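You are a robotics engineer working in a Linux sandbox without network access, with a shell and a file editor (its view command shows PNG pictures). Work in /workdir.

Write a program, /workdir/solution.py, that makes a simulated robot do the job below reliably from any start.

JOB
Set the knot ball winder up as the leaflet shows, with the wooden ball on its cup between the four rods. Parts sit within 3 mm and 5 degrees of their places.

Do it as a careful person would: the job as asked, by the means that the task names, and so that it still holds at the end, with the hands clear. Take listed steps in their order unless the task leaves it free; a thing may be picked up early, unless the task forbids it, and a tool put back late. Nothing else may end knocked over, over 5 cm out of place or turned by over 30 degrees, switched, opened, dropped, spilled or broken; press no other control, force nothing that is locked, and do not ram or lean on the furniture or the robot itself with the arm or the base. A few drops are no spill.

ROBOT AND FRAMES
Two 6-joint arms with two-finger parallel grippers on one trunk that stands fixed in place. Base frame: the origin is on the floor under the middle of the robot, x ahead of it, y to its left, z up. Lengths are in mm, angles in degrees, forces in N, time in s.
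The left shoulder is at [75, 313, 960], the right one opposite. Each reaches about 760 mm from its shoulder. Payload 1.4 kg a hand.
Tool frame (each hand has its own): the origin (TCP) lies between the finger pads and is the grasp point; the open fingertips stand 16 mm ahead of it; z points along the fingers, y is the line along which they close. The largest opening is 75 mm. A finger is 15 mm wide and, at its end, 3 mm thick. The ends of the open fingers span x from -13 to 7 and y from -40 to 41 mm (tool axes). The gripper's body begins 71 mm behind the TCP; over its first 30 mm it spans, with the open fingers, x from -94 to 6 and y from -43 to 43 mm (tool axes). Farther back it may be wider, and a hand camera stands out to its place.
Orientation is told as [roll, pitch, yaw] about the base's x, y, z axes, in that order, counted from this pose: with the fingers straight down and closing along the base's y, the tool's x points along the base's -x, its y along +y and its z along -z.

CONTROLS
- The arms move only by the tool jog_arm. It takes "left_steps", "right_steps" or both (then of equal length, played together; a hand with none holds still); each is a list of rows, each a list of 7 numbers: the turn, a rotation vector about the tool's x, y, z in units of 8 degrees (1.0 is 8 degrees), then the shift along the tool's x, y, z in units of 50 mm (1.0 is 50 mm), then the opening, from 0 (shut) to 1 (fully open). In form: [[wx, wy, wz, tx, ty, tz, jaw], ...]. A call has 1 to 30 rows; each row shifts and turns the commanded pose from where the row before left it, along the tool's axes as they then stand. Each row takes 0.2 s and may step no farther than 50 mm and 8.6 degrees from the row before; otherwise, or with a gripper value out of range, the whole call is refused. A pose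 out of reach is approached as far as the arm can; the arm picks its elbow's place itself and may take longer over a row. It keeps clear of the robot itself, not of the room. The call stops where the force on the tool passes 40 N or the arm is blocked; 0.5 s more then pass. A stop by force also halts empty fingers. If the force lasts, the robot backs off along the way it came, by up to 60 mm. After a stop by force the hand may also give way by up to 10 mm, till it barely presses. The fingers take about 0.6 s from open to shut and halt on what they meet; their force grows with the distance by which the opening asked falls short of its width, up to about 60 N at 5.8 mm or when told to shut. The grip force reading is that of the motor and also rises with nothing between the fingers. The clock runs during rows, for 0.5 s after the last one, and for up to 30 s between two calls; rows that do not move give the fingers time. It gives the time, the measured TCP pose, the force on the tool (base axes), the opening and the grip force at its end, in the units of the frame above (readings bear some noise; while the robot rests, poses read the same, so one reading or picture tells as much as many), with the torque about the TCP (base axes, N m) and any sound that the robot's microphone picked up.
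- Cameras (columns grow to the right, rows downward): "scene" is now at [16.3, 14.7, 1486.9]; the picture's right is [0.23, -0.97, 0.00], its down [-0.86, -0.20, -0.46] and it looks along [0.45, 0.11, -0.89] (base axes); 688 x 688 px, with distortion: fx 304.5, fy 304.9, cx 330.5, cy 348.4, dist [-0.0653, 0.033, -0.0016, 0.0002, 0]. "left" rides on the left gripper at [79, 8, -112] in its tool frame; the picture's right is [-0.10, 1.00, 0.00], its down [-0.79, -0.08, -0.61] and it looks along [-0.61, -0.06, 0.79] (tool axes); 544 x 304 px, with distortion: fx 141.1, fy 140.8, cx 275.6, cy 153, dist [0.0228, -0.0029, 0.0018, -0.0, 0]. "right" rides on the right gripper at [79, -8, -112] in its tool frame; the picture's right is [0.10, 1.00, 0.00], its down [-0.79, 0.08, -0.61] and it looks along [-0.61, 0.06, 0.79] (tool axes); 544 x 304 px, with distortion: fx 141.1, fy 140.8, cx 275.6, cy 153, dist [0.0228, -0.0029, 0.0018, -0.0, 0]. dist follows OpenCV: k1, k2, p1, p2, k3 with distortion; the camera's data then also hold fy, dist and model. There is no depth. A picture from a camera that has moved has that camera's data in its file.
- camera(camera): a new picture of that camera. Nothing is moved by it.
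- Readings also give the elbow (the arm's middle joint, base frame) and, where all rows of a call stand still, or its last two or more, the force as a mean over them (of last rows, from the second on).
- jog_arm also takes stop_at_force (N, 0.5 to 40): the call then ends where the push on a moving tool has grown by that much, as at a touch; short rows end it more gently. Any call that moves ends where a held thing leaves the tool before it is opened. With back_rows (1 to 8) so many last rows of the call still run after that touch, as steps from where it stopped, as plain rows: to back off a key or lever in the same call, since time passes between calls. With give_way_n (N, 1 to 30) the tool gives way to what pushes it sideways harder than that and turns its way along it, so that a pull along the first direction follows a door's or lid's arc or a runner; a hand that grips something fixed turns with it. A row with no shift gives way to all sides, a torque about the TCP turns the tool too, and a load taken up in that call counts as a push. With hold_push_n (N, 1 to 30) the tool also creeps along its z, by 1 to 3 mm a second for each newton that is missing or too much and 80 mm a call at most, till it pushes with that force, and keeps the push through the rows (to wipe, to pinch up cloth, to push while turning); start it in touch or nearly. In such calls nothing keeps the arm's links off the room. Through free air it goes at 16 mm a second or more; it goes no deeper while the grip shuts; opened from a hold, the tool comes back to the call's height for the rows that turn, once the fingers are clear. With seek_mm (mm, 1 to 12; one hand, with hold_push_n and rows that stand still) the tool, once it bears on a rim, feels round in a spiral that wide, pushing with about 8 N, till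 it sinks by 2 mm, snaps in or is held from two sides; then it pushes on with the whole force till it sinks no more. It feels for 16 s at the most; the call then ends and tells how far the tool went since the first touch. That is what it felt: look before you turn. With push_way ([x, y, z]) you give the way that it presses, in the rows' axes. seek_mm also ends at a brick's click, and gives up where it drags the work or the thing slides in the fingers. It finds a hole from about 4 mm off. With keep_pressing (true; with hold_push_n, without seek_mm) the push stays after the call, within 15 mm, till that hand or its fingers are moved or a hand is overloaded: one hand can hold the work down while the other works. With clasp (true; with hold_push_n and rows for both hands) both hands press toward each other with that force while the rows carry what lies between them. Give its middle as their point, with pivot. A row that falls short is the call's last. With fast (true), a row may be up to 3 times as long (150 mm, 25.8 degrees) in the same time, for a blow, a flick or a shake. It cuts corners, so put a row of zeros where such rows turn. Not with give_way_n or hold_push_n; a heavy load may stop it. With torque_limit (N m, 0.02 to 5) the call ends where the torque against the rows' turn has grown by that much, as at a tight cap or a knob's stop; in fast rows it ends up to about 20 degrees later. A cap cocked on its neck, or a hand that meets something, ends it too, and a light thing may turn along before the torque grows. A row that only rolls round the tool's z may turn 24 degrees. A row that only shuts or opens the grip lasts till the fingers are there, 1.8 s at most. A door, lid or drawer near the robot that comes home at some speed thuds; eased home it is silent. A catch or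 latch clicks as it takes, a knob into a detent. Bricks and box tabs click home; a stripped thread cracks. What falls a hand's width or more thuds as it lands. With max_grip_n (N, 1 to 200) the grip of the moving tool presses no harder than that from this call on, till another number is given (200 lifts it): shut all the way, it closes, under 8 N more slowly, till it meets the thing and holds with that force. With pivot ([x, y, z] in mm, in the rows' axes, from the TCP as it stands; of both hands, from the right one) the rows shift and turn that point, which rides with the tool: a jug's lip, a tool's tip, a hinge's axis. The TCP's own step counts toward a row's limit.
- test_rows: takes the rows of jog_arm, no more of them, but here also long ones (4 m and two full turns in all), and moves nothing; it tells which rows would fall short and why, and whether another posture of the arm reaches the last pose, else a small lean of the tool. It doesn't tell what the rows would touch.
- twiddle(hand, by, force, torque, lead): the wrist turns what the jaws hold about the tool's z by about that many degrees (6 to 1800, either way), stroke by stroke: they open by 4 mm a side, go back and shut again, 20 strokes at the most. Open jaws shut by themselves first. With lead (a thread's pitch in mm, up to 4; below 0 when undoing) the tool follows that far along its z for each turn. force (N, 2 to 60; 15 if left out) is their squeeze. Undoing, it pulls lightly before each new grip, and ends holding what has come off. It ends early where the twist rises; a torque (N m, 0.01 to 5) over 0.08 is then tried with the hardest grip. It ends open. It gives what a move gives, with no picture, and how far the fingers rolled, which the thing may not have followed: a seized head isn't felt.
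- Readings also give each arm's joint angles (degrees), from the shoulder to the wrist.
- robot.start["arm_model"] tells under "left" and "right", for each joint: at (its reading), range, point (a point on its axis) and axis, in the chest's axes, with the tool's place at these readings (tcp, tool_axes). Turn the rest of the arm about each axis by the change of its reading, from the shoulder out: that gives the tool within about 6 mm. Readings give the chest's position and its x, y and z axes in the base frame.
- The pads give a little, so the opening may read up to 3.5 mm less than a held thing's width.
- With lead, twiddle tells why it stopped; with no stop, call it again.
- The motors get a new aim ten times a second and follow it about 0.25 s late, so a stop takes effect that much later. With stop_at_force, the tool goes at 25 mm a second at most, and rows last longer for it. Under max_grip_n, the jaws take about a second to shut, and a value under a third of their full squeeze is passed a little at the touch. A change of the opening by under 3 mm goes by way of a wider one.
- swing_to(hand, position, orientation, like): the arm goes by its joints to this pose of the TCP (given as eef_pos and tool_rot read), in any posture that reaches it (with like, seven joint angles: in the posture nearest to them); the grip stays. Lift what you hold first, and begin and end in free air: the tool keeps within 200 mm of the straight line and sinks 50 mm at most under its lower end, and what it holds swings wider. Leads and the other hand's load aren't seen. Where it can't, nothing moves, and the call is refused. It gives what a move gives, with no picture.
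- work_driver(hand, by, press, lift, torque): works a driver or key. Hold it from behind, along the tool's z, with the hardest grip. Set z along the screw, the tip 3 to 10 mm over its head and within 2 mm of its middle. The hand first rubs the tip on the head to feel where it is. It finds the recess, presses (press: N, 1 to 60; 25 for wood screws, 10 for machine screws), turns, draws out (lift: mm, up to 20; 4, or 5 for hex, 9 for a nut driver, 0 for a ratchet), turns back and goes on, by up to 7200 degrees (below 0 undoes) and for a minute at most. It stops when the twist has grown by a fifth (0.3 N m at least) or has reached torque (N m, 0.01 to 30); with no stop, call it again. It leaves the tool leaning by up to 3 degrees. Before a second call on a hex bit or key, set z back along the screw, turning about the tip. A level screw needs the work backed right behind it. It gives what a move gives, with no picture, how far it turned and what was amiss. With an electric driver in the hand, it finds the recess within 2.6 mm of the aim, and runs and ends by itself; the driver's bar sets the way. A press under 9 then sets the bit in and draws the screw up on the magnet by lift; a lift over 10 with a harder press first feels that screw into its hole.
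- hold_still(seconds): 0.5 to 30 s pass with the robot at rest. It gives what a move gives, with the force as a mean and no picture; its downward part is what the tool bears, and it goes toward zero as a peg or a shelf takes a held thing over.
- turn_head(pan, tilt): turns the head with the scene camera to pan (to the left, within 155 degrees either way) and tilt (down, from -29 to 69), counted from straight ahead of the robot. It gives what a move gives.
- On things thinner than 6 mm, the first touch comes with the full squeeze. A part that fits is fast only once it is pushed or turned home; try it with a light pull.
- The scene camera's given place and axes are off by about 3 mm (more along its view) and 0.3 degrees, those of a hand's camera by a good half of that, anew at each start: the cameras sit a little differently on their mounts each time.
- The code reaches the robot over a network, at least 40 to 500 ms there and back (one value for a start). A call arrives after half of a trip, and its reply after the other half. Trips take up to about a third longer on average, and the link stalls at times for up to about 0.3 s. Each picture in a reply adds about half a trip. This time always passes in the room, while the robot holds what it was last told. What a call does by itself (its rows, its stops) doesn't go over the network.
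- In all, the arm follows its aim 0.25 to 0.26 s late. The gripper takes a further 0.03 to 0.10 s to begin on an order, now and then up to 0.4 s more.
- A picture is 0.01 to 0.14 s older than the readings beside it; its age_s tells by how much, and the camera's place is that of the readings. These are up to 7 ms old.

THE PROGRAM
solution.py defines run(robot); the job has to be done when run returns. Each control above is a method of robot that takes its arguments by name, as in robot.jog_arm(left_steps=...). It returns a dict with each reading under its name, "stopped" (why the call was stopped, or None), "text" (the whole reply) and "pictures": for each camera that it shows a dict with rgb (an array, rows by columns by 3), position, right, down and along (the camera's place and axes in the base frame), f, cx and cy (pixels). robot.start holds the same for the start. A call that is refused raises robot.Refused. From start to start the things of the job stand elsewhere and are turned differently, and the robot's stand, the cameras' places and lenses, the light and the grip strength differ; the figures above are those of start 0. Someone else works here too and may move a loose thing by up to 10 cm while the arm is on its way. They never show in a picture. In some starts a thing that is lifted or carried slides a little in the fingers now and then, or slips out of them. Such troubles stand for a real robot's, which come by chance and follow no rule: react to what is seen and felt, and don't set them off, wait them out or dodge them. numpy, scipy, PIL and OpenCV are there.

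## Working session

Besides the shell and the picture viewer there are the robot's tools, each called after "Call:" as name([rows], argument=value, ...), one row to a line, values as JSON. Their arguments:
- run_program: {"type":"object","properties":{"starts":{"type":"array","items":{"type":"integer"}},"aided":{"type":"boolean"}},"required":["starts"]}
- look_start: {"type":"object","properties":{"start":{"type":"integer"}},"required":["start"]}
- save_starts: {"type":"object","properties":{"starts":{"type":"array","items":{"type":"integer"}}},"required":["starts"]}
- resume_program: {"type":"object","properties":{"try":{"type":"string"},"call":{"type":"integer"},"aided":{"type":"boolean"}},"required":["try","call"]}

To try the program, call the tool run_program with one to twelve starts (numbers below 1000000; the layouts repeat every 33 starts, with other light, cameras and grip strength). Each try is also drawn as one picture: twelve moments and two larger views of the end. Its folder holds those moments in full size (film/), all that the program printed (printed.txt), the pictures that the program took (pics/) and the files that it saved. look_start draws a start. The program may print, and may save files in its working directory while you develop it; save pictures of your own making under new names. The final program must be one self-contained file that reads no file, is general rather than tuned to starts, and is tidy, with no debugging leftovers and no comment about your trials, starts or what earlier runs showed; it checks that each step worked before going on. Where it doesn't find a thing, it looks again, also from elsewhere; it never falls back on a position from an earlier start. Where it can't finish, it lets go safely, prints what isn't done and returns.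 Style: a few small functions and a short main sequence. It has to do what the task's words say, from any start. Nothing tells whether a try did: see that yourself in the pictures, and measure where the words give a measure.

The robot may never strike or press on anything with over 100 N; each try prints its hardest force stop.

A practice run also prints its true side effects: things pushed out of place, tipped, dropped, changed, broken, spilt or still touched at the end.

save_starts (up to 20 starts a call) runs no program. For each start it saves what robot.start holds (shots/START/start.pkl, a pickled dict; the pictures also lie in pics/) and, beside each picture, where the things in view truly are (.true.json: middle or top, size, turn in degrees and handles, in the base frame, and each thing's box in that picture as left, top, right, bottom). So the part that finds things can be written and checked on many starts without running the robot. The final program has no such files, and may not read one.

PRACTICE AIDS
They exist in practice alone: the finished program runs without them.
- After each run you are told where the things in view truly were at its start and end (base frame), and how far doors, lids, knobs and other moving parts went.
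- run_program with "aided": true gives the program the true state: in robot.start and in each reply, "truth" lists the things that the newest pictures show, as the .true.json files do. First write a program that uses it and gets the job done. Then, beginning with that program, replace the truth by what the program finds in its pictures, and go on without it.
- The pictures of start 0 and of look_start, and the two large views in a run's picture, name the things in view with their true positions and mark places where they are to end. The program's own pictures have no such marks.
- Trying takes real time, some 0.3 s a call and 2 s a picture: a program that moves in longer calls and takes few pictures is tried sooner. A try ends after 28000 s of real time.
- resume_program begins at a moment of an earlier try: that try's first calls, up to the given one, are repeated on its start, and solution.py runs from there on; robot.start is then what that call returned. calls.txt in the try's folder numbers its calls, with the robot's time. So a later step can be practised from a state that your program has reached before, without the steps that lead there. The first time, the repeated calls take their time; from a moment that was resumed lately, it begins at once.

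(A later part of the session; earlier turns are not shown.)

```bash
cd /workdir; dev/lg '020_start*' 3 120 | grep -vE "gripped|carry"
```

```text
== /workdir/runs/020_start13/out.txt
STEP cup post
 #20 test_rows: every row is in reach
 #21 test_rows: every row is in reach
 plan cup post left cost 5.8 pick -27/40 R591 put 1/40 R506
 #33 test_rows: every row is in reach
 stand by cost 8.3 across 86 gap 55 hind 0.0 [-40, 230, 150]
 #44 peck 0 [-0.8 0 3.3] [-0.1 0 -7.1] [0.1 -0.1 0.9]
 pressed [0.6 -0.4 0.1 0 -0.1 -0.2] [-3 2.4 2.2]
STEP ball
 #60 test_rows: every row is in reach
 #61 test_rows: every row is in reach
 plan ball right cost 9.4 pick -10/25 R339 put -5/25 R465
TROUBLE the fingers have missed the ball
STEP ball
 #78 test_rows: every row is in reach
 #79 test_rows: every row is in reach
 plan ball right cost 7.0 pick -10/25 R341 put -5/25 R465
TROUBLE the fingers have missed the ball
STEP ball
 #97 test_rows: every row is in reach
 #98 test_rows: every row is in reach
 plan ball right cost 6.9 pick -10/25 R341 put -5/25 R465
 #110 test_rows: every row is in reach
 stand by cost 9.1 across -71 gap 48 hind 0.0 [40, 230, 200]
 set down [0.2 0.5 0.5 0 0.1 -0.1] [1.1 -0.3 0.6]
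STEP rod
 #131 test_rows: every row is in reach
 #132 test_rows: every row is in reach
 #133 test_rows: every row is in reach
 #134 test_rows: every row is in reach
 #135 test_rows: every row is in reach
 #136 test_rows: every row is in reach
 #137 test_rows: every row is in reach
 #138 test_rows: every row is in reach
 #139 test_rows: every row is in reach
 #140 test_rows: every row is in reach
 #141 test_rows: every row is in reach
 #142 test_rows: every row is in reach
 #143 test_rows: every row is in reach
 #144 test_rows: every row is in reach
 #145 test_rows: every row is in reach
 #146 test_rows: every row is in reach
 #147 test_rows: every row is in reach
 #148 test_rows: every row is in reach
 #149 test_rows: every row is in reach
 #150 test_rows: every row is in reach
 #151 test_rows: every row is in reach
 #152 test_rows: every row is in reach
 #153 test_rows: every row is in reach
 #154 test_rows: every row is in reach
 #155 test_rows: every row is in reach
 #156 test_rows: every row is in reach
 #157 test_rows: every row is in reach
 #158 test_rows: every row is in reach
 plan rod left cost 4.6 pick -5/30 R413 put 1/30 R532
TROUBLE the left arm can't reach [477 -66 979]
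 set down [-1.4 0.2 -1.5 0.2 0.6 -0.1] [-0.5 0 3.4]
STEP rod
 #181 test_rows: every row is in reach
 #182 test_rows: every row is in reach
 #183 test_rows: every row is in reach
 #184 test_rows: every row is in reach
 #185 test_rows: every row is in reach
 #186 test_rows: every row is in reach
 #187 test_rows: every row is in reach
 #188 test_rows: every row is in reach
 #189 test_rows: every row is in reach
 #190 test_rows: every row is in reach
 #191 test_rows: every row is in reach
 #192 test_rows: every row is in reach
 #193 test_rows: every row is in reach
 #194 test_rows: every row is in reach
 #195 test_rows: every row is in reach
 #196 test_rows: every row is in reach
 #197 test_rows: every row is in reach
 #198 test_rows: every row is in reach
 #199 test_rows: every row is in reach
 #200 test_rows: every row is in reach
 #201 test_rows: every row is in reach
 #202 test_rows: every row is in reach
 #203 test_rows: every row is in reach
 plan rod left cost 4.6 pick 1/30 R420 put 1/30 R532
 #214 test_rows: every row is in reach
 stand by cost 9.8 across 84 gap 45 hind 1.1 [-40, 230, 100]
 #231 peck 0 [-0.1 0.6 4.2] [-0.5 0.2 -3.3] [-3.9 2.9 -0.6]
 pressed [0 -0.6 0 0 -0.1 -0.2] [-5.1 3.4 2 ]
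STEP rod
 #247 test_rows: every row is in reach
 #248 test_rows: every row is in reach
 plan rod left cost 7.7 pick 4/35 R461 put 48/35 R510
 #260 test_rows: every row is in reach
 stand by cost 14.6 across 61 gap 57 hind 4.3 [-40, 230, 150]
 #284 peck 0 [-0.5 -0.1 3.4] [-0.1 0.3 -5.5] [-1.6 1 1 ]
 pressed [0.2 -0.1 0.4 -0.1 0.2 -0.2] [-0.8 0.9 3.2]
STEP rod
 #300 test_rows: every row is in reach
 #301 test_rows: every row is in reach
 plan rod right cost 7.7 pick -5/45 R619 put 6/45 R439
 #316 test_rows: every row is in reach
 stand by cost 8.8 across -84 gap 34 hind 0.4 [40, 190, 125]
 #328 peck 0 [-0.6 -0.7 4.2] [-0.4 0.4 -5.7] [-0.3 -0.1 -0.1]
 pressed [0.6 0.5 0.8 0.5 0.3 0 ] [-4.6 -2.5 4 ]
STEP rod
Traceback (most recent call last):
 File "/workdir/dev/harness.py", line 26, in launch
 File "/workdir/dev/job.py", line 493, in run
 File "/workdir/dev/job.py", line 422, in do_step
 File "/workdir/dev/job.py", line 130, in look_closer
 File "/workdir/dev/job.py", line 52, in search
 File "/workdir/dev/survey.py", line 67, in search
TypeError: 'NoneType' object is not subscriptable
== /workdir/runs/020_start14/out.txt
STEP cup post
 #20 test_rows: every row is in reach
 #21 test_rows: every row is in reach
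 plan cup post right cost 1.8 pick 2/25 R338 put 1/25 R441
 #33 test_rows: every row is in reach
 stand by cost 9.0 across -87 gap 42 hind 0.0 [40, 230, 150]
 #46 peck 0 [-0.7 -0.6 3.7] [-0.8 0.4 -4.7] [-2.2 -1.8 0.4]
 pressed [0.3 0.2 0.5 0 -0.1 0.1] [0.4 -0.5 3.6]
STEP ball
 #62 test_rows: every row is in reach
 #63 test_rows: every row is in reach
 plan ball right cost 2.6 pick -4/25 R520 put 1/25 R441
 #75 test_rows: every row is in reach
 stand by cost 8.8 across -75 gap 47 hind 0.0 [40, 230, 200]
 set down [0.8 1.3 0.2 0 0 0.1] [2.2 0.8 3.4]
STEP rod
 #94 test_rows: every row is in reach
 #95 test_rows: every row is in reach
 #96 test_rows: every row is in reach
 #97 test_rows: every row is in reach
 #98 test_rows: every row is in reach
 #99 test_rows: every row is in reach
 #100 test_rows: every row is in reach
 #101 test_rows: every row is in reach
 #102 test_rows: every row is in reach
 #103 test_rows: every row is in reach
 #104 test_rows: every row is in reach
 #105 test_rows: every row is in reach
 #106 test_rows: every row is in reach
 #107 test_rows: every row is in reach
 #108 test_rows: every row is in reach
 #109 test_rows: every row is in reach
 #110 test_rows: every row is in reach
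 #111 test_rows: every row is in reach
 #112 test_rows: every row is in reach
 #113 test_rows: every row is in reach
 #114 test_rows: every row is in reach
 #115 test_rows: every row is in reach
 #116 test_rows: every row is in reach
 #117 test_rows: every row is in reach
 #118 test_rows: every row is in reach
 #119 test_rows: every row is in reach
 #120 test_rows: every row is in reach
 #121 test_rows: every row is in reach
 #122 test_rows: every row is in reach
 #123 test_rows: every row is in reach
 #124 test_rows: every row is in reach
 #125 test_rows: every row is in reach
 #126 test_rows: every row is in reach
 #127 test_rows: every row is in reach
 #128 test_rows: every row is in reach
 #129 test_rows: every row is in reach
 #130 test_rows: every row is in reach
 #131 test_rows: every row is in reach
 plan rod left cost 5.8 pick 3/35 R490 put 5/35 R567
 #142 test_rows: every row is in reach
 stand by cost 8.9 across 90 gap 45 hind 0.4 [-40, 230, 100]
 #164 peck 0 [1 -1.4 4.4] [1.7 -2.3 0.5] [2.9 -2.6 2.9]
 #169 peck 1 [0.4 -0.5 3.6] [-0.5 0.2 -6.5] [-1.8 3.1 -0.1]
 pressed [0.7 0.3 0.7 0.3 0.1 0 ] [-0.7 0.1 2.7]
STEP rod
 #184 test_rows: every row is in reach
 #185 test_rows: every row is in reach
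 plan rod right cost 7.8 pick -1/40 R594 put -20/40 R465
 #200 test_rows: every row is in reach
 stand by cost 10.3 across -64 gap 44 hind 0.4 [40, 230, 150]
 #220 peck 0 [1.1 -0.8 4.2] [0.8 -0.3 -0.4] [-1.6 -1 4.4]
 #236 peck 1 [-0.4 -0.1 3.9] [-0.2 -0.6 -5.3] [-0.9 -0.2 -0.9]
 pressed [0.6 -0.2 0.6 -0.1 -0.3 0.1] [-1.4 -0.3 4.2]
STEP rod
 #252 test_rows: every row is in reach
 #253 test_rows: every row is in reach
 plan rod right cost 7.7 pick 2/45 R615 put 12/45 R415
 #264 test_rows: every row is in reach
 stand by cost 8.9 across -99 gap 40 hind 1.3 [40, 190, 125]
 #277 peck 0 [-0.6 -0.6 3.5] [-0.5 -0.1 -3.9] [-0.9 -0.7 0.8]
 pressed [0.6 0.3 0 0.1 0.2 0.2] [-2.1 -1.6 6.5]
STEP rod
 #294 test_rows: every row is in reach
 #295 test_rows: every row is in reach
 plan rod left cost 6.5 pick -3/35 R537 put 5/35 R516
 #306 test_rows: every row is in reach
 stand by cost 8.6 across 84 gap 49 hind 0.4 [-40, 230, 150]
 #322 peck 0 [-0.7 -0.1 3.6] [0.9 -3.1 -0.3] [-1.4 0.7 2.7]
 #338 peck 1 [0.1 0.4 2.1] [-0.4 -0.5 -5 ] [-0.3 1.1 0.1]
 pressed [0.3 -0.6 0.7 0 -0.1 -0.1] [1.3 -0.7 4.6]
STEP keeper
 #354 test_rows: every row is in reach
 #355 test_rows: every row is in reach
 plan keeper right cost 7.4 pick -21/25 R411 put 21/25 R441
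 #367 test_rows: every row is in reach
 stand by cost 13.1 across -71 gap 47 hind 3.2 [40, 230, 200]
 #374 peck 0 [0.4 -0.4 4.7] [0.2 -0.1 -3.6] [0 0.4 1 ]
 pressed [5.1 2.3 1 0.6 -0.5 0.1] [2.7 1.5 3.9]
== /workdir/runs/020_start15/out.txt
STEP cup post
 #20 test_rows: every row is in reach
 #21 test_rows: every row is in reach
 plan cup post left cost 1.2 pick 1/25 R281 put 0/25 R362
 #33 test_rows: right hand would fall short: row 7 (row 7: the arm would meet the robot's body; short by 49.0 mm and 3.0
 #34 test_rows: right hand would fall short: row 7 (row 7: the arm would meet the robot's body; short by 22.0 mm and 2.0
 #35 test_rows: right hand would fall short: row 7 (row 7: the arm would meet the robot's body; short by 18.0 mm and 2.0
 #36 test_rows: every row is in reach
 stand by cost 8.9 across 91 gap 39 hind 0.0 [-40, 230, 150]
 #43 peck 0 [0.5 0.4 3.1] [-0.9 0.3 -6.4] [-0.2 1.1 1.3]
 pressed [0.1 -0.5 0.3 0 0.1 -0.2] [-1.1 2.7 4.7]
STEP ball
 #58 test_rows: right hand would fall short: row 3 (row 3: the arm would meet the robot's body; short by 29.0 mm and 0.0
 #59 test_rows: right hand would fall short: row 2 (row 2: the arm would meet the robot's body; short by 34.0 mm and 0.0
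 #60 test_rows: every row is in reach
 #61 test_rows: every row is in reach
 plan ball right cost 1.4 pick 14/25 R239 put -4/25 R392
 #73 test_rows: every row is in reach
 stand by cost 8.2 across -100 gap 45 hind 0.0 [-40, 230, 200]
 set down [-0.6 -0.6 0.9 0.3 0 0 ] [1.3 1.4 0.3]
STEP rod
 #104 test_rows: every row is in reach
 #105 test_rows: every row is in reach
 plan rod left cost 2.6 pick -2/25 R224 put -0/25 R388
 #119 test_rows: right hand would fall short: row 7 (row 7: the arm would meet the robot's body; short by 21.0 mm and 2.
 #120 test_rows: right hand would fall short: row 7 (row 7: the arm would meet the robot's body; short by 47.0 mm and 3.
 #121 test_rows: right hand would fall short: row 6 (row 6: the arm would meet the robot's body; short by 51.0 mm and 3.
 #122 test_rows: right hand would fall short: row 6 (row 6: the arm would meet the robot's body; short by 25.0 mm and 2.
 #123 test_rows: every row is in reach
 stand by cost 9.8 across 100 gap 43 hind 0.4 [40, 230, 200]
 #130 peck 0 [0.4 0.3 2.9] [0.4 1.1 -6.5] [1 -1.6 0.3]
 pressed [0.3 0.4 -1.1 0.1 0.1 0.1] [-2.3 3.3 4.3]
STEP rod
 #146 test_rows: every row is in reach
 #147 test_rows: every row is in reach
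 plan rod right cost 4.5 pick 4/20 R487 put 7/20 R418
 #158 test_rows: left hand would fall short: row 7 (row 7: the arm would meet the robot's body; short by 6.0 mm and 1.0 
 #159 test_rows: left hand would fall short: row 6 (row 6: the arm would meet the robot's body; short by 9.0 mm and 1.0 
 #160 test_rows: left hand would fall short: row 7 (row 7: the arm would meet the robot's body; short by 28.0 mm and 2.0
 #161 test_rows: left hand would fall short: row 6 (row 6: the arm would meet the robot's body; short by 30.0 mm and 2.0
 #162 test_rows: every row is in reach
 stand by cost 10.0 across -106 gap 47 hind 0.4 [-40, 230, 200]
 #174 peck 0 [0.5 0.3 4.6] [-0.4 -1.1 -7.6] [-1.9 -2.3 0.2]
 pressed [0 -0.6 -0.1 -0.1 0 -0.1] [-1.1 -1.1 3.1]
STEP rod
 #189 test_rows: every row is in reach
 #190 test_rows: every row is in reach
 plan rod right cost 5.5 pick -0/35 R500 put -4/35 R366
 #202 test_rows: every row is in reach
 stand by cost 8.8 across -92 gap 49 hind 0.4 [40, 230, 150]
 #220 peck 0 [0.9 -0.2 3.8] [0.2 -0.6 -6.7] [-0.1 0.2 -0.6]
 pressed [0 0.7 0.1 0.3 -0.5 0.2] [-2 -1.4 5.1]
STEP rod
 #235 test_rows: every row is in reach
 #236 test_rows: every row is in reach
 plan rod left cost 4.4 pick 4/35 R270 put 1/35 R336
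 #247 test_rows: every row is in reach
 stand by cost 9.4 across 83 gap 48 hind 0.4 [-40, 230, 150]
 #257 peck 0 [0.5 -0.2 3 ] [0.5 -0.3 -6.6] [-0.7 1.6 1.1]
 pressed [0.6 -1.3 -0.3 0 0 -0.1] [-5.5 4.9 8.4]
STEP keeper
 #273 test_rows: every row is in reach
 #274 test_rows: every row is in reach
 plan keeper right cost 6.8 pick -18/25 R416 put -4/25 R392
 #286 test_rows: every row is in reach
 stand by cost 13.2 across -64 gap 52 hind 2.2 [40, 230, 200]
 #309 peck 0 [1.1 -0.6 3.6] [3.6 2.8 -0.6] [-0.2 -1.4 1.7]
 #326 peck 1 [0.5 -0.6 3 ] [-0.6 -1.9 -8.9] [-0.4 -0.4 0.5]
 pressed [3.3 3.6 0.8 0.7 -0.5 0 ] [-0.3 1 4.8]
== /workdir/runs/020_start3/out.txt
STEP cup post
 #20 test_rows: every row is in reach
 #21 test_rows: every row is in reach
 plan cup post left cost 1.7 pick 0/25 R318 put 0/25 R437
 #34 test_rows: every row is in reach
 stand by cost 8.5 across 83 gap 45 hind 0.0 [-40, 230, 150]
 #57 peck 0 [-1.3 0.7 2.6] [-0.7 0 -7.1] [-2.2 1.4 0.7]
 pressed [0.7 -0.4 -0.6 -0.1 0 0.1] [0.2 0 5.4]
STEP ball
 #73 test_rows: every row is in reach
 #74 test_rows: every row is in reach
 plan ball right cost 2.8 pick 2/25 R522 put -3/25 R459
 #86 test_rows: every row is in reach
 stand by cost 8.3 across -80 gap 46 hind 0.0 [40, 230, 200]
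 set down [0.3 1.1 0.1 0.1 -0.2 0 ] [-0.7 -0.9 2.4]
STEP rod
 #113 test_rows: every row is in reach
 #114 test_rows: every row is in reach
 plan rod left cost 3.5 pick -1/20 R406 put 0/20 R462
 #125 test_rows: every row is in reach
 stand by cost 9.0 across 92 gap 44 hind 0.4 [40, 230, 150]
 #132 peck 0 [0.5 0.2 3.3] [0.5 -0.9 0.3] [1 -0.5 4.1]
 #143 peck 1 [0.7 -0.4 5.2] [1 -0.6 0.3] [2.9 -2.7 4.6]
 #148 peck 2 [0.8 -0.7 3.1] [-0.3 -0.2 -6.3] [-2.5 1.8 -1.2]
 pressed [-0.3 -1.3 1.1 0 0 -0.2] [3 -3.2 4.5]
STEP rod
 #163 test_rows: every row is in reach
 #164 test_rows: every row is in reach
 plan rod left cost 7.0 pick 3/35 R417 put 47/35 R440
 #175 test_rows: every row is in reach
 stand by cost 13.4 across 93 gap 43 hind 4.6 [-40, 230, 150]
 #185 peck 0 [-0.1 0.1 3.6] [0.2 0.6 -1.7] [1.8 -2.2 1.7]
 #190 peck 1 [0.1 0.2 3 ] [-0.2 0.3 -6 ] [-2.2 2.1 -1.8]
 pressed [-0.3 0.4 0.2 0.3 0.5 -0.2] [-1 -0.3 5.1]
STEP rod
 #206 test_rows: every row is in reach
 #207 test_rows: every row is in reach
 plan rod right cost 7.8 pick -4/45 R624 put -3/45 R433
 #218 test_rows: every row is in reach
 stand by cost 8.6 across -83 gap 35 hind 0.4 [40, 190, 125]
 #239 peck 0 [-1.2 -0.2 3.3] [-0.1 0.3 -6.2] [0.4 0.4 0.7]
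 pressed [0.8 0.3 0.2 -0.1 0 0.2] [-0.5 -0.2 6.3]
STEP rod
 #255 test_rows: every row is in reach
 #256 test_rows: every row is in reach
 plan rod left cost 5.5 pick 4/35 R462 put -0/35 R411
 #267 test_rows: every row is in reach
 stand by cost 9.4 across 86 gap 49 hind 1.1 [-40, 230, 150]
 #285 peck 0 [0 0.5 3.7] [0.6 -0.1 -7.5] [-0.7 -0.5 0.6]
 pressed [0.5 -0.6 0.4 -0.2 0.1 0 ] [-1.4 1.4 3.6]
STEP keeper
 #300 test_rows: every row is in reach
 #301 test_rows: every row is in reach
 plan keeper left cost 7.3 pick -5/25 R518 put 0/25 R437
 #313 test_rows: every row is in reach
 stand by cost 13.1 across 119 gap 54 hind 1.7 [40, 230, 200]
 #324 peck 0 [-0.4 0.8 2.9] [-1.2 0.9 -7.4] [0.2 0.2 0.6]
 pressed [3.4 -3.2 0.7 -0.4 -0.6 -0.2] [0.9 -1.6 4.4]
== /workdir/runs/020_start8/out.txt
STEP cup post
 #20 test_rows: every row is in reach
 #21 test_rows: every row is in reach
 plan cup post right cost 4.9 pick 2/40 R598 put -5/40 R465
 #36 test_rows: every row is in reach
 stand by cost 9.3 across -95 gap 41 hind 0.0 [-40, 230, 150]
 #54 peck 0 [0.2 -0.8 3.8] [-0.3 -0.3 -6.5] [-0.8 -0.5 0.1]
 pressed [0.9 0.4 -0.4 0 -0.3 0 ] [-5 -2.3 4.9]
STEP ball
 #70 test_rows: every row is in reach
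 #71 test_rows: every row is in reach
 plan ball right cost 2.1 pick 1/25 R379 put -5/25 R465
 #83 test_rows: every row is in reach
 stand by cost 9.1 across -71 gap 48 hind 0.0 [40, 230, 200]
 set down [4.1 2 0.4 0.4 -0.5 -0.1] [-2.8 -1.1 2.6]
STEP rod
 #105 test_rows: every row is in reach
 #106 test_rows: every row is in reach
 #107 test_rows: every row is in reach
 #108 test_rows: every row is in reach
 #109 test_rows: every row is in reach
 #110 test_rows: every row is in reach
 #111 test_rows: every row is in reach
 #112 test_rows: every row is in reach
 #113 test_rows: every row is in reach
 #114 test_rows: every row is in reach
 #115 test_rows: every row is in reach
 #116 test_rows: every row is in reach
 #117 test_rows: every row is in reach
 #118 test_rows: every row is in reach
 #119 test_rows: every row is in reach
 #120 test_rows: every row is in reach
 #121 test_rows: every row is in reach
 #122 test_rows: every row is in reach
 #123 test_rows: every row is in reach
 #124 test_rows: every row is in reach
 #125 test_rows: every row is in reach
 #126 test_rows: every row is in reach
 plan rod left cost 4.4 pick 0/30 R389 put 1/30 R529
 #137 test_rows: every row is in reach
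 stand by cost 9.6 across 96 gap 38 hind 0.4 [-40, 230, 100]
 #150 peck 0 [-0.4 -0.3 3.3] [0.8 -1.4 -0.1] [3.3 -2.4 2.9]
 #164 peck 1 [0.1 -0.4 5.2] [0 -0.1 -3.7] [-1.5 0.4 0.3]
 pressed [-0.1 -0.3 -0.1 0.2 0.1 -0.2] [-1.3 -1.2 3.7]
STEP rod
 #180 test_rows: every row is in reach
 #181 test_rows: every row is in reach
 plan rod left cost 7.4 pick -3/35 R408 put 48/35 R508
 #192 test_rows: every row is in reach
 stand by cost 14.6 across 61 gap 57 hind 4.3 [-40, 230, 150]
 #212 peck 0 [0.1 1.4 1.8] [0.8 -1.1 -1.2] [-4.2 3.7 2.2]
 #233 peck 1 [-2.3 0.8 1.3] [-0.2 2.2 -0.9] [-2.2 1.5 3.4]
 #251 peck 2 [1 0 6] [-0.5 -0.2 -7.6] [-4.9 4 -0.5]
 pressed [0.2 -0.2 0.1 -0.1 -0.2 -0.1] [-1.1 0.7 1.8]
STEP rod
 #267 test_rows: every row is in reach
 #268 test_rows: every row is in reach
 plan rod left cost 8.2 pick -2/35 R434 put -57/35 R505
 #280 test_rows: every row is in reach
 stand by cost 11.5 across 110 gap 44 hind 2.0 [40, 230, 100]
 #287 peck 0 [-0.6 0.1 3.1] [-0.7 -0.1 -6.4] [3 -2.5 0.3]
 pressed [-0.7 0 0.7 0.1 0.1 0.1] [-3.1 2.5 1.7]
STEP rod
 #303 test_rows: every row is in reach
 #304 test_rows: every row is in reach
 plan rod left cost 5.8 pick 4/35 R451 put 1/35 R478
 #315 test_rows: every row is in reach
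 stand by cost 9.1 across 78 gap 50 hind 0.4 [-40, 230, 150]
 #338 peck 0 [0.5 -0.2 4.6] [-0.6 -1 -5.4] [1.1 -1.3 -0.2]
 pressed [-0.1 -0.2 0.6 0 0.4 0 ] [-2.9 2.3 5.1]
STEP keeper
 #354 test_rows: every row is in reach
 #355 test_rows: every row is in reach
 plan keeper right cost 7.2 pick -24/25 R342 put 15/25 R466
 #367 test_rows: every row is in reach
 stand by cost 12.8 across -67 gap 49 hind 2.6 [40, 230, 200]
 #389 peck 0 [0.2 -0.1 1.6] [-0.2 -0.1 -7 ] [-0.4 0 0.7]
 pressed [3.9 2 0.5 0.7 -0.7 0 ] [2.5 2.1 4.5]
```

```bash
cd /workdir && ls && ls dev runs && wc -l dev/*.py && cat dev/core.py
```

```text
dev
dev_v1
pics
runs
shots
solution.py
start0
dev:
__pycache__
arm.py
core.py
dbg.py
edge.py
exp1.py
exp2.py
exp3.py
exp4.py
harness.py
job.py
kin.py
lg
lib.py
ov.py
plot.py
rp.py
show.py
survey.py
vis.py

runs:
003_start7
004_start7
005_start7
006_start7
007_start0
007_start1
007_start10
007_start11
007_start12
007_start2
007_start3
007_start4
007_start5
007_start6
007_start8
007_start9
008_start5
008_start7
008_start8
009_start7
009_start8
010_start7
010_start8
011_start7
012_start7
013_start7
014_start7
015_start7
016_start7
017_start1
017_start11
017_start3
018_start0
018_start10
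018_start12
018_start13
018_start14
018_start15
018_start2
018_start4
018_start5
018_start6
018_start8
018_start9
019_start15
020_start13
020_start14
020_start15
020_start3
020_start8
  179 dev/arm.py
  414 dev/core.py
   33 dev/dbg.py
   52 dev/edge.py
   43 dev/exp1.py
   27 dev/exp2.py
   62 dev/exp3.py
   22 dev/exp4.py
   47 dev/harness.py
  499 dev/job.py
   35 dev/kin.py
   44 dev/lib.py
   18 dev/ov.py
    9 dev/plot.py
   12 dev/rp.py
   14 dev/show.py
   78 dev/survey.py
   24 dev/vis.py
 1612 total
import copy
import functools

import cv2
import numpy as np
from scipy.ndimage import gaussian_filter1d
from scipy.spatial import cKDTree
from scipy.spatial.transform import Rotation

UP = np.array([0.0, 0.0, 1.0])
TABLE_Z = 740.0
BASE_TOP = TABLE_Z + 22
PEG, SHOULDER = 15.0, 101.0
CLEAR_Z = TABLE_Z + 165
FINGERS_DOWN = np.diag([-1.0, 1.0, -1.0])
JOINTS = [0, 1, 3, 4, 5, 6]
DEAD_BAND = np.array([0.22, 0.95, 0.55, 0.6, 0.48, 0.42])
SAG = np.array([0.0, 0.0, 0.2, -0.1, 0.0, 0.0])


class Trouble(Exception):
    """A step could not be done."""


def unit(v):
    return v / np.maximum(np.linalg.norm(v, axis=-1, keepdims=True), 1e-9)


def turn(degrees):
    return cv2.Rodrigues(np.radians(np.asarray(degrees, float)))[0]


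def turn_of(R):
    return Rotation.from_matrix(R).as_rotvec(degrees=True)


def pose(p=(0, 0, 0), R=np.eye(3)):
    T = np.eye(4)
    T[:3, :3], T[:3, 3] = R, p
    return T


def moved(T, step):
    """T shifted (mm) and turned about its own origin (degrees), in base axes."""
    step = np.r_[step, 0, 0, 0]
    return pose(T[:3, 3] + step[:3], turn(step[3:6]) @ T[:3, :3])


def step_to(A, B):
    return np.r_[B[:3, 3] - A[:3, 3], turn_of(B[:3, :3] @ A[:3, :3].T)]


def line(A, B, pace, degrees):
    """Evenly spaced poses after A up to B."""
    step = step_to(A, B)
    count = int(max(np.linalg.norm(step[:3]) / pace, np.linalg.norm(step[3:]) / degrees)) + 1
    return [moved(A, step * k / count) for k in range(1, count + 1)]


def place(T, points):
    return np.asarray(points, float) @ T[:3, :3].T + T[:3, 3]


def spread(*sigmas):
    return np.diag(np.square(np.array(sigmas, float)))


def spun(T, degrees):
    return moved(T, [0, 0, 0, 0, 0, degrees])


def bearing(v):
    return np.degrees(np.arctan2(v[1], v[0]))


def level(degrees):
    return turn([0, 0, degrees])[:, 0]


def leaning(heading, tilt):
    """The tool's axes with the fingers tilted from straight down toward this heading."""
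    return turn([0, 0, heading]) @ turn([0, -tilt, 0]) @ FINGERS_DOWN


def lean_of(T):
    heading = bearing(T[:3, 1]) - 90
    return heading, np.degrees(np.arctan2(T[:3, 2] @ level(heading), -T[2, 2]))


def lies(T):
    return T[2, 2] < 0.5


class View:
    def __init__(self, picture):
        self.rgb = picture["rgb"].astype(np.float32)
        self.K = np.array([[picture["f"], 0, picture["cx"]],
                           [0, picture.get("fy", picture["f"]), picture["cy"]], [0, 0, 1.0]])
        self.dist = np.array(picture.get("dist", np.zeros(5)), float)
        axes = np.array([picture["right"], picture["down"], picture["along"]]).T
        self.T = pose(picture["position"], Rotation.from_matrix(axes).as_matrix())
        self.hidden = np.zeros(self.rgb.shape[:2], np.uint8)
        self.floor, self.channels = 0.0, {}

    @property
    def eye(self):
        return self.T[:3, 3]

    def pixels(self, points):
        c = (points - self.eye) @ self.T[:3, :3]
        depth = np.maximum(c[..., 2], 0.3 * np.hypot(c[..., 0], c[..., 1]) + 1e-6)
        x, y = c[..., 0] / depth, c[..., 1] / depth
        r = x * x + y * y
        k1, k2, p1, p2, k3 = self.dist
        g = 1 + r * (k1 + r * (k2 + r * k3))
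        u = x * g + 2 * p1 * x * y + p2 * (r + 2 * x * x)
        v = y * g + 2 * p2 * x * y + p1 * (r + 2 * y * y)
        return np.stack([u, v], -1) * np.diag(self.K)[:2] + self.K[:2, 2]

    def on_level(self, points, z):
        """Where the lines of sight through these points meet this height."""
        return self.eye + (points - self.eye) * (z - self.eye[2]) / (points[..., 2:] - self.eye[2])

    def without(self, solids, floor=0.0):
        """The same view, less what lies behind these convex clouds of points or under this height."""
        view = copy.copy(self)
        view.hidden, view.floor = self.hidden.copy(), floor
        for points in solids:
            points = points[(points - self.eye) @ self.T[:3, 2] > 5]
            if len(points):
                cv2.fillConvexPoly(view.hidden, cv2.convexHull(np.int32(np.round(self.pixels(points)))), 255)
        return view

    def channel(self, weights):
        """Two mixes of the colours, evened out for light, and their gradients."""
        if weights not in self.channels:
            light = cv2.GaussianBlur(self.rgb.mean(2), (0, 0), 12) + 12
            image = self.rgb @ np.float32(weights).T / light[..., None]
            self.channels[weights] = image, np.gradient(cv2.GaussianBlur(image, (0, 0), 1.4), axis=(1, 0))
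        return self.channels[weights]


def sample(image, uv, outside=0.0):
    flat = np.float32(uv).reshape(-1, uv.shape[-2], 2)
    values = cv2.remap(image, flat, None, cv2.INTER_LINEAR, borderValue=(outside,) * 4)
    return values.reshape(uv.shape[:-1] + image.shape[2:])


# Outlines are rows of a point, its tangent, the outward direction and the sign of the contrast.
def ring(centre, radius, count, sign, axis=UP):
    a = unit(np.cross(axis, [0.6, 0.8, 0.01]))
    angles = np.arange(count)[:, None] * 2 * np.pi / count
    out = np.cos(angles) * a + np.sin(angles) * np.cross(axis, a)
    return np.c_[centre + radius * out, np.cross(axis, out), out, np.full(count, sign)]


def edge(a, b, out, count, sign):
    a, b = np.asarray(a, float), np.asarray(b, float)
    along = (np.arange(count)[:, None] + 0.5) / count
    return np.c_[a + along * (b - a), np.tile(np.r_[unit(b - a), out, sign], (count, 1))]


def arc(toward, radius, z, angles, sign):
    """Points of a level circle at these angles either side of a direction."""
    ahead, angles = unit(toward * [1, 1, 0]), np.radians(np.r_[angles, np.negative(angles)])[:, None]
    out = np.cos(angles) * ahead + np.sin(angles) * np.cross(UP, ahead)
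    return np.c_[z * UP + radius * out, np.cross(UP, out), out, np.full(len(out), sign)]


def flanks(eye, radius, z0, z1, count, sign):
    """The two silhouette lines of an upright cylinder."""
    angle = np.degrees(np.arccos(min(1.0, radius / np.hypot(*eye[:2]))))
    return np.vstack([edge(radius * out + z0 * UP, radius * out + z1 * UP, out, count, sign)
                      for out in arc(eye, 1, 0, [angle], sign)[:, :3]])


def slab(eye, half_x, half_y, top, count, sign, bottom=None):
    """The edges of a flat box; top edges that face the eye have no sure contrast."""
    parts = []
    for out in np.array([[1.0, 0, 0], [0, 1, 0], [-1, 0, 0], [0, -1, 0]]):
        middle, side = out * [half_x, half_y, 0] + top * UP, np.cross(UP, out) * [half_x, half_y, 0]
        facing = (eye - middle) @ out > 0
        parts.append(edge(middle - side, middle + side, out, count // 2 if facing else count, 0 if facing else sign))
        if facing and bottom is not None:
            parts.append(edge(middle - side, middle + side, out, count, sign) + np.r_[(bottom - top) * UP, np.zeros(7)])
    return np.vstack(parts)


def shifted(outline, eye, by):
    return outline(eye - by) + np.r_[by, np.zeros(7)]


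INNER = np.array([[18.0, -18, 0], [18, 18, 0], [-18, -18, 0], [-18, 18, 0]])
OUTER = np.array([[42.0, 0, 0], [-42, 0, 0], [0, 42, 0], [0, -42, 0]])
SLOTS = np.array([[0.0, 24, -PEG], [0, -24, -PEG], [48, 24, -PEG], [48, -24, -PEG]])


def base_outline(eye):
    holes = [ring(c, 4.45, 10, 1) for c in [np.zeros(3), *INNER, *OUTER] if eye[2] > 0.3 * np.hypot(*eye[:2])]
    return np.vstack(holes + [slab(eye, 60, 60, 0, 22, 1)])


def block_outline(eye):
    return np.vstack([slab(eye, 66, 42, 0, 20, 1), ring([-48, 0, 0], 4.45, 10, 1)])


def rest_outline(eye):
    return slab(eye, 25, 25, 12, 10, 1)


def turned(profile, spacing, sign):
    """The outline of a turned part, from the (radius, height) corners of its profile, foot first."""
    corners = np.array([(0, profile[0][1]), *profile, (0, profile[-1][1])], float)
    normals = unit(np.diff(corners, axis=0))[:, ::-1] * [1, -1]
    sides = np.array([np.r_[a + (b - a) * (k + 0.5) / count, n] for a, b, n in zip(corners, corners[1:], normals)
                      for count in [int(np.ceil((b - a)[1] / spacing))] for k in range(count)])
    rims = np.array([np.r_[c, m, n, angle] for c, m, n in zip(corners[1:], normals, normals[1:]) if m[0] * n[1] - m[1] * n[0] > 0.3
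                     for angle in (np.arange(2 * int(c[0] + 2)) + 0.5) * np.pi / int(c[0] + 2)])
    march = np.arange(2.0, 30, 2)[:, None, None]

    def outline(eye):
        far, facing = np.hypot(*eye[:2]), np.arctan2(eye[1], eye[0])

        def rows(r, z, angle, lift, along):
            out = np.c_[np.cos(facing + angle), np.sin(facing + angle), 0 * angle]
            tangent = np.cross(UP, out) if along is None else -lift[:, 1:] * out + lift[:, :1] * UP
            return np.c_[r[:, None] * out + z[:, None] * UP, tangent, lift[:, :1] * out + lift[:, 1:] * UP, sign + 0 * r]

        r, z, nr, nz = sides.T
        cosine = (r - nz / nr * (eye[2] - z)) / far
        r, z, nr, nz, cosine = np.c_[sides, cosine][np.abs(cosine) < 1].T
        flank = np.vstack([rows(r, z, side * np.arccos(cosine), np.c_[nr, nz], True) for side in (1, -1)])
        r, z, mr, mz, nr, nz, angle = rims.T
        faces = [a * (far * np.cos(angle) - r) + b * (eye[2] - z) > 0 for a, b in ((mr, mz), (nr, nz))]
        rim = rows(r, z, angle, np.c_[mr + nr, mz + nz], None)
        found = np.vstack([flank, rim[faces[0] != faces[1]]])
        ray = found[:, :3] + unit(eye - found[:, :3]) * np.vstack([march, -march])
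        inside = np.hypot(ray[..., 0], ray[..., 1]) < np.interp(ray[..., 2], corners[:, 1], corners[:, 0], 0, 0) - 0.1
        return found[~inside.any(0)]
    return outline


rod_outline = turned([(3.5, 0), (4, PEG), (6, PEG), (6, SHOULDER), (4, SHOULDER), (3.5, 116)], 5, 0)
post_outline = turned([(3.5, 0), (4, PEG), (6, PEG), (6, 33), (10.4, 38), (10.4, 42)], 3, -1)


def standing_rod_outline(eye):
    rows = rod_outline(eye)
    return rows[rows[:, 2] >= PEG]


def ball_outline(eye):
    k = 19 / np.linalg.norm(eye)
    return ring(eye * k * k, 19 * np.sqrt(1 - k * k), 36, 0, unit(eye))


def keeper_outline(eye):
    ahead = unit(eye * [1, 1, 0])
    holes = [ring(c + 8 * UP, 4.6, 8, 0) for c in INNER if c @ ahead > -20]
    return np.vstack([slab(eye, 28, 28, 8, 10, -1, bottom=0), *holes,
                      arc(eye, 8, 8, [15, 45], 0), flanks(eye, 8, 8, 26, 3, 0), ring(26 * UP, 8, 8, 0)])


GREY, YELLOW, RED, WARM = (1 / 3, 1 / 3, 1 / 3), (0.3, 0.6, -1.45), (1, -1.3, 0), (1, 0, -1.45)


class Kind:
    """A sort of thing.

    solid: a stack of (half x, half y, corner radius, bottom, top); rests: its poses on a surface;
    tint: its lightness, redness and yellowness against the table's; patch: height and radius of that colour;
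    grip: the height at which it is held, and its width there.
    """

    def __init__(self, name, solid, outline=None, colours=(GREY, WARM), contrast=0.05, rests=(),
                 tint=None, patch=None, grip=None, size_doubt=0.0):
        self.name, self.solid, self.outline, self.colours, self.contrast = name, solid, outline, colours, contrast
        self.rests, self.tint, self.patch, self.grip, self.size_doubt = rests, tint, patch, grip, size_doubt
        out = ring(np.zeros(3), 1, 12, 0)[:, :3]
        self.shells = [np.vstack([np.sign(out) * [x, y, 0] + r * out + z * UP for z in (z0, (z0 + z1) / 2, z1)])
                       for x, y, r, z0, z1 in solid]

    def distance(self, T, points):
        local = place(np.linalg.inv(T), points)
        gaps = []
        for x, y, r, z0, z1 in self.solid:
            beside = np.abs(local[..., :2]) - [x, y]
            beside = np.linalg.norm(np.maximum(beside, 0), axis=-1) + np.minimum(beside.max(-1), 0) - r
            gaps.append(np.maximum(beside, np.abs(local[..., 2] - (z0 + z1) / 2) - (z1 - z0) / 2).min())
        return min(gaps)

    def fit(self, view, prior, cov, outline=None):
        """Blur falsifies a small thing's size, so its distance is left to the prior."""
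        ray = np.r_[unit(place(prior, self.shells[0].mean(0)) - view.eye), 0, 0, 0]
        total = cov + self.size_doubt ** 2 * np.outer(ray, ray) + spread(0.25, 0.25, 0.25, 0.1, 0.1, 0.1)
        draws = int(np.clip(30 * np.trace(cov), 600, 20000))
        found = fit(view, self.colours, outline or self.outline, prior, total, self.contrast, draws)
        gain = cov @ np.linalg.inv(total)
        found.T = moved(prior, gain @ step_to(prior, found.T))
        found.cov = cov - gain @ (total - found.cov) @ gain.T
        return found


def resting(height, yaws=(0,), tilt=0):
    return [pose(height * UP, turn([0, 0, yaw]) @ turn([0, tilt, 0])) for yaw in yaws]


SQUARE, ROUND = (0, 30, -30), range(0, 360, 30)
BASE = Kind("base", [(60, 60, 0, -22, 0)], base_outline, contrast=0.08, rests=resting(22, SQUARE),
            tint=(-0.63, 0.11, -0.08), patch=(0, 55))
BLOCK = Kind("rod block", [(66, 42, 0, -22, 0)], block_outline, contrast=0.04, rests=resting(22, ROUND),
             tint=(-0.42, 0.11, 0.04), patch=(0, 45))
REST = Kind("ball rest", [(25, 25, 0, 0, 12)], rest_outline, rests=resting(0, SQUARE),
            tint=(-0.42, 0.11, 0.06), patch=(12, 25))
ROD = Kind("rod", [(0, 0, 6, 0, 116)], rod_outline, contrast=0.04, grip=(90, 12), size_doubt=4)
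POST = Kind("cup post", [(0, 0, 6, 0, 36), (0, 0, 11, 36, 42)], post_outline, (YELLOW, GREY),
            rests=resting(0) + resting(4, ROUND, 79), tint=(-0.5, 0.15, 0.6), patch=(29, 10), grip=(40, 22), size_doubt=8)
BALL = Kind("ball", [(0, 0, 19, -10, 10), (0, 0, 14, -19, 19)], ball_outline, contrast=0.04, rests=resting(19),
            tint=(-0.1, 0.06, 0.07), patch=(0, 18), grip=(1, 38), size_doubt=5)
KEEPER = Kind("keeper", [(28, 28, 0, 0, 8), (0, 0, 8, 8, 26)], keeper_outline, (RED, GREY), 0.06,
              rests=resting(0, SQUARE), tint=(-0.7, 0.78, -0.15), patch=(8, 26), grip=(24, 16), size_doubt=2)
LEAFLET = Kind("leaflet", [(135 - z / 2, 210, 0, z - 10, z + 30) for z in range(0, 260, 30)])
PAD, LENS = np.array([-2.0, 0, 5]), np.array([79.0, 0, -112])
FINGER = [(16, -13, 3), (6, -20, 4), (-6, -30, 7), (-18, -42, 10), (-30, -55, 14), (-42, -75, 20), (-55, -95, 28)]


def finger_points(opening, side):
    return np.array([[x, side * (opening / 2 + y), z] for z, far, thick in FINGER
                     for x in np.linspace(7, far, 2 - far // 9) for y in (0, thick)])


def box_points(low, high):
    return np.stack(np.meshgrid(*[np.linspace(a, b, 2 + (b - a) // 14) for a, b in zip(low, high)]), -1).reshape(-1, 3)


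BODY = box_points((-94, -43, -101), (6, 43, -58))
CAMERA, WRIST = box_points((0, -20, -130), (100, 20, -104)), box_points((-130, -35, -190), (-15, 35, -110))


def hand_parts(opening):
    return [finger_points(opening, 1), finger_points(opening, -1), BODY, CAMERA, WRIST]


@functools.lru_cache
def hand_points(opening):
    return np.vstack(hand_parts(opening))


def traced(view, outline, T):
    """Pixels, picture normals, signs and pixel shift per step of the visible outline at T."""
    rows = outline(place(np.linalg.inv(T), view.eye))
    points = place(T, rows[:, :3])
    uv = view.pixels(points)
    slope = np.stack([(view.pixels(points + 0.01 * e) - uv) / 0.01 for e in np.eye(3)], -1)
    tangent, out = (np.einsum("nij,nj->ni", slope, rows[:, k:k + 3] @ T[:3, :3].T) for k in (3, 6))
    normal = unit(tangent)[:, ::-1] * [1, -1]
    normal *= np.sign(np.sum(normal * out, 1))[:, None]
    shift = np.concatenate([slope, np.radians(np.cross((points - T[:3, 3])[:, None], slope))], -1)
    seen = (sample(view.hidden, uv, 255) == 0) & (points[:, 2] > view.floor)
    return uv[seen], normal[seen], rows[seen, 9], shift[seen]


def signed(slope, sign):
    return np.where(sign == 0, np.hypot(slope[..., 0], slope[..., 1]), slope[..., 0] * sign)


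class Fit:
    """A pose, its covariance, and how well and at how many points the outline met edges there."""

    def __init__(self, T, cov, score, share, count):
        self.T, self.cov, self.score, self.share, self.count = T, cov, score, share, count


def snap(view, image, outline, T, prior, cov, contrast):
    """Pulls the outline from T onto the nearest edges, held by the prior."""
    stiffness = np.linalg.inv(cov)
    for reach in (3.0, 2.0, 1.5, 1.5):
        uv, normal, sign, shift = traced(view, outline, T)
        if len(uv) < 6:
            return Fit(prior, cov, -1e9, 0.0, 0)
        offsets = np.arange(-reach - 1.5, reach + 1.6, 0.5)
        profile = sample(image, uv[:, None] + normal[:, None] * offsets[:, None])
        slope = signed(2 * gaussian_filter1d(profile, 1.1, axis=1, order=1), sign[:, None])
        peak = np.argmax(slope[:, 3:-3], 1) + 3
        a, b, c = (slope[np.arange(len(uv)), peak + k] for k in (-1, 0, 1))
        gap = offsets[peak] + 0.5 * np.clip(0.5 * (a - c) / np.minimum(a - 2 * b + c, -1e-9), -1, 1)
        trust = np.tanh(np.maximum(b, 0) / contrast) ** 2 * (b >= np.maximum(a, c))
        J, away, step = np.einsum("ni,nij->nj", normal, shift), step_to(prior, T), np.zeros(6)
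        for width in (reach / 2, reach / 3, reach / 4, reach / 4):
            weight = trust / (1 + ((gap - J @ step) / width) ** 2) ** 2
            info = J.T * (weight / 0.5 ** 2)
            step = np.linalg.solve(info @ J + stiffness, info @ gap - stiffness @ away)
        T = moved(T, step)
    good = np.sum(trust * np.exp(-0.5 * ((gap - J @ step) / 0.6) ** 2))
    away = step_to(prior, T)
    return Fit(T, np.linalg.inv(info @ J + stiffness), good - 0.25 * away @ stiffness @ away,
               good / len(uv), len(uv))


def fit(view, weights, outline, prior, cov, contrast=0.05, draws=3000):
    """The pose near the prior at which the outline lies best on the picture's edges."""
    image, (across, down) = view.channel(weights)
    uv, normal, sign, shift = traced(view, outline, prior)
    if len(uv) < 6:
        return Fit(prior, cov, -1e9, 0.0, 0)
    normals = np.random.default_rng(0).standard_normal((draws, 6))
    steps = normals @ np.linalg.cholesky(cov).T
    at = uv + np.tensordot(steps, shift, (1, 2))
    slope = sample(across, at) * normal[:, :1] + sample(down, at) * normal[:, 1:]
    score = np.tanh(signed(slope, sign) / contrast) * (sample(view.hidden, at, 255) == 0)
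    score = score.sum(1) - 0.25 * (normals ** 2).sum(1)
    starts = [prior] + [moved(prior, steps[i]) for i in np.argsort(-score)[:6]]
    best = max((snap(view, image, outline, T, prior, cov, contrast) for T in starts), key=lambda f: f.score)
    return snap(view, image, outline, best.T, prior, cov, contrast)
```

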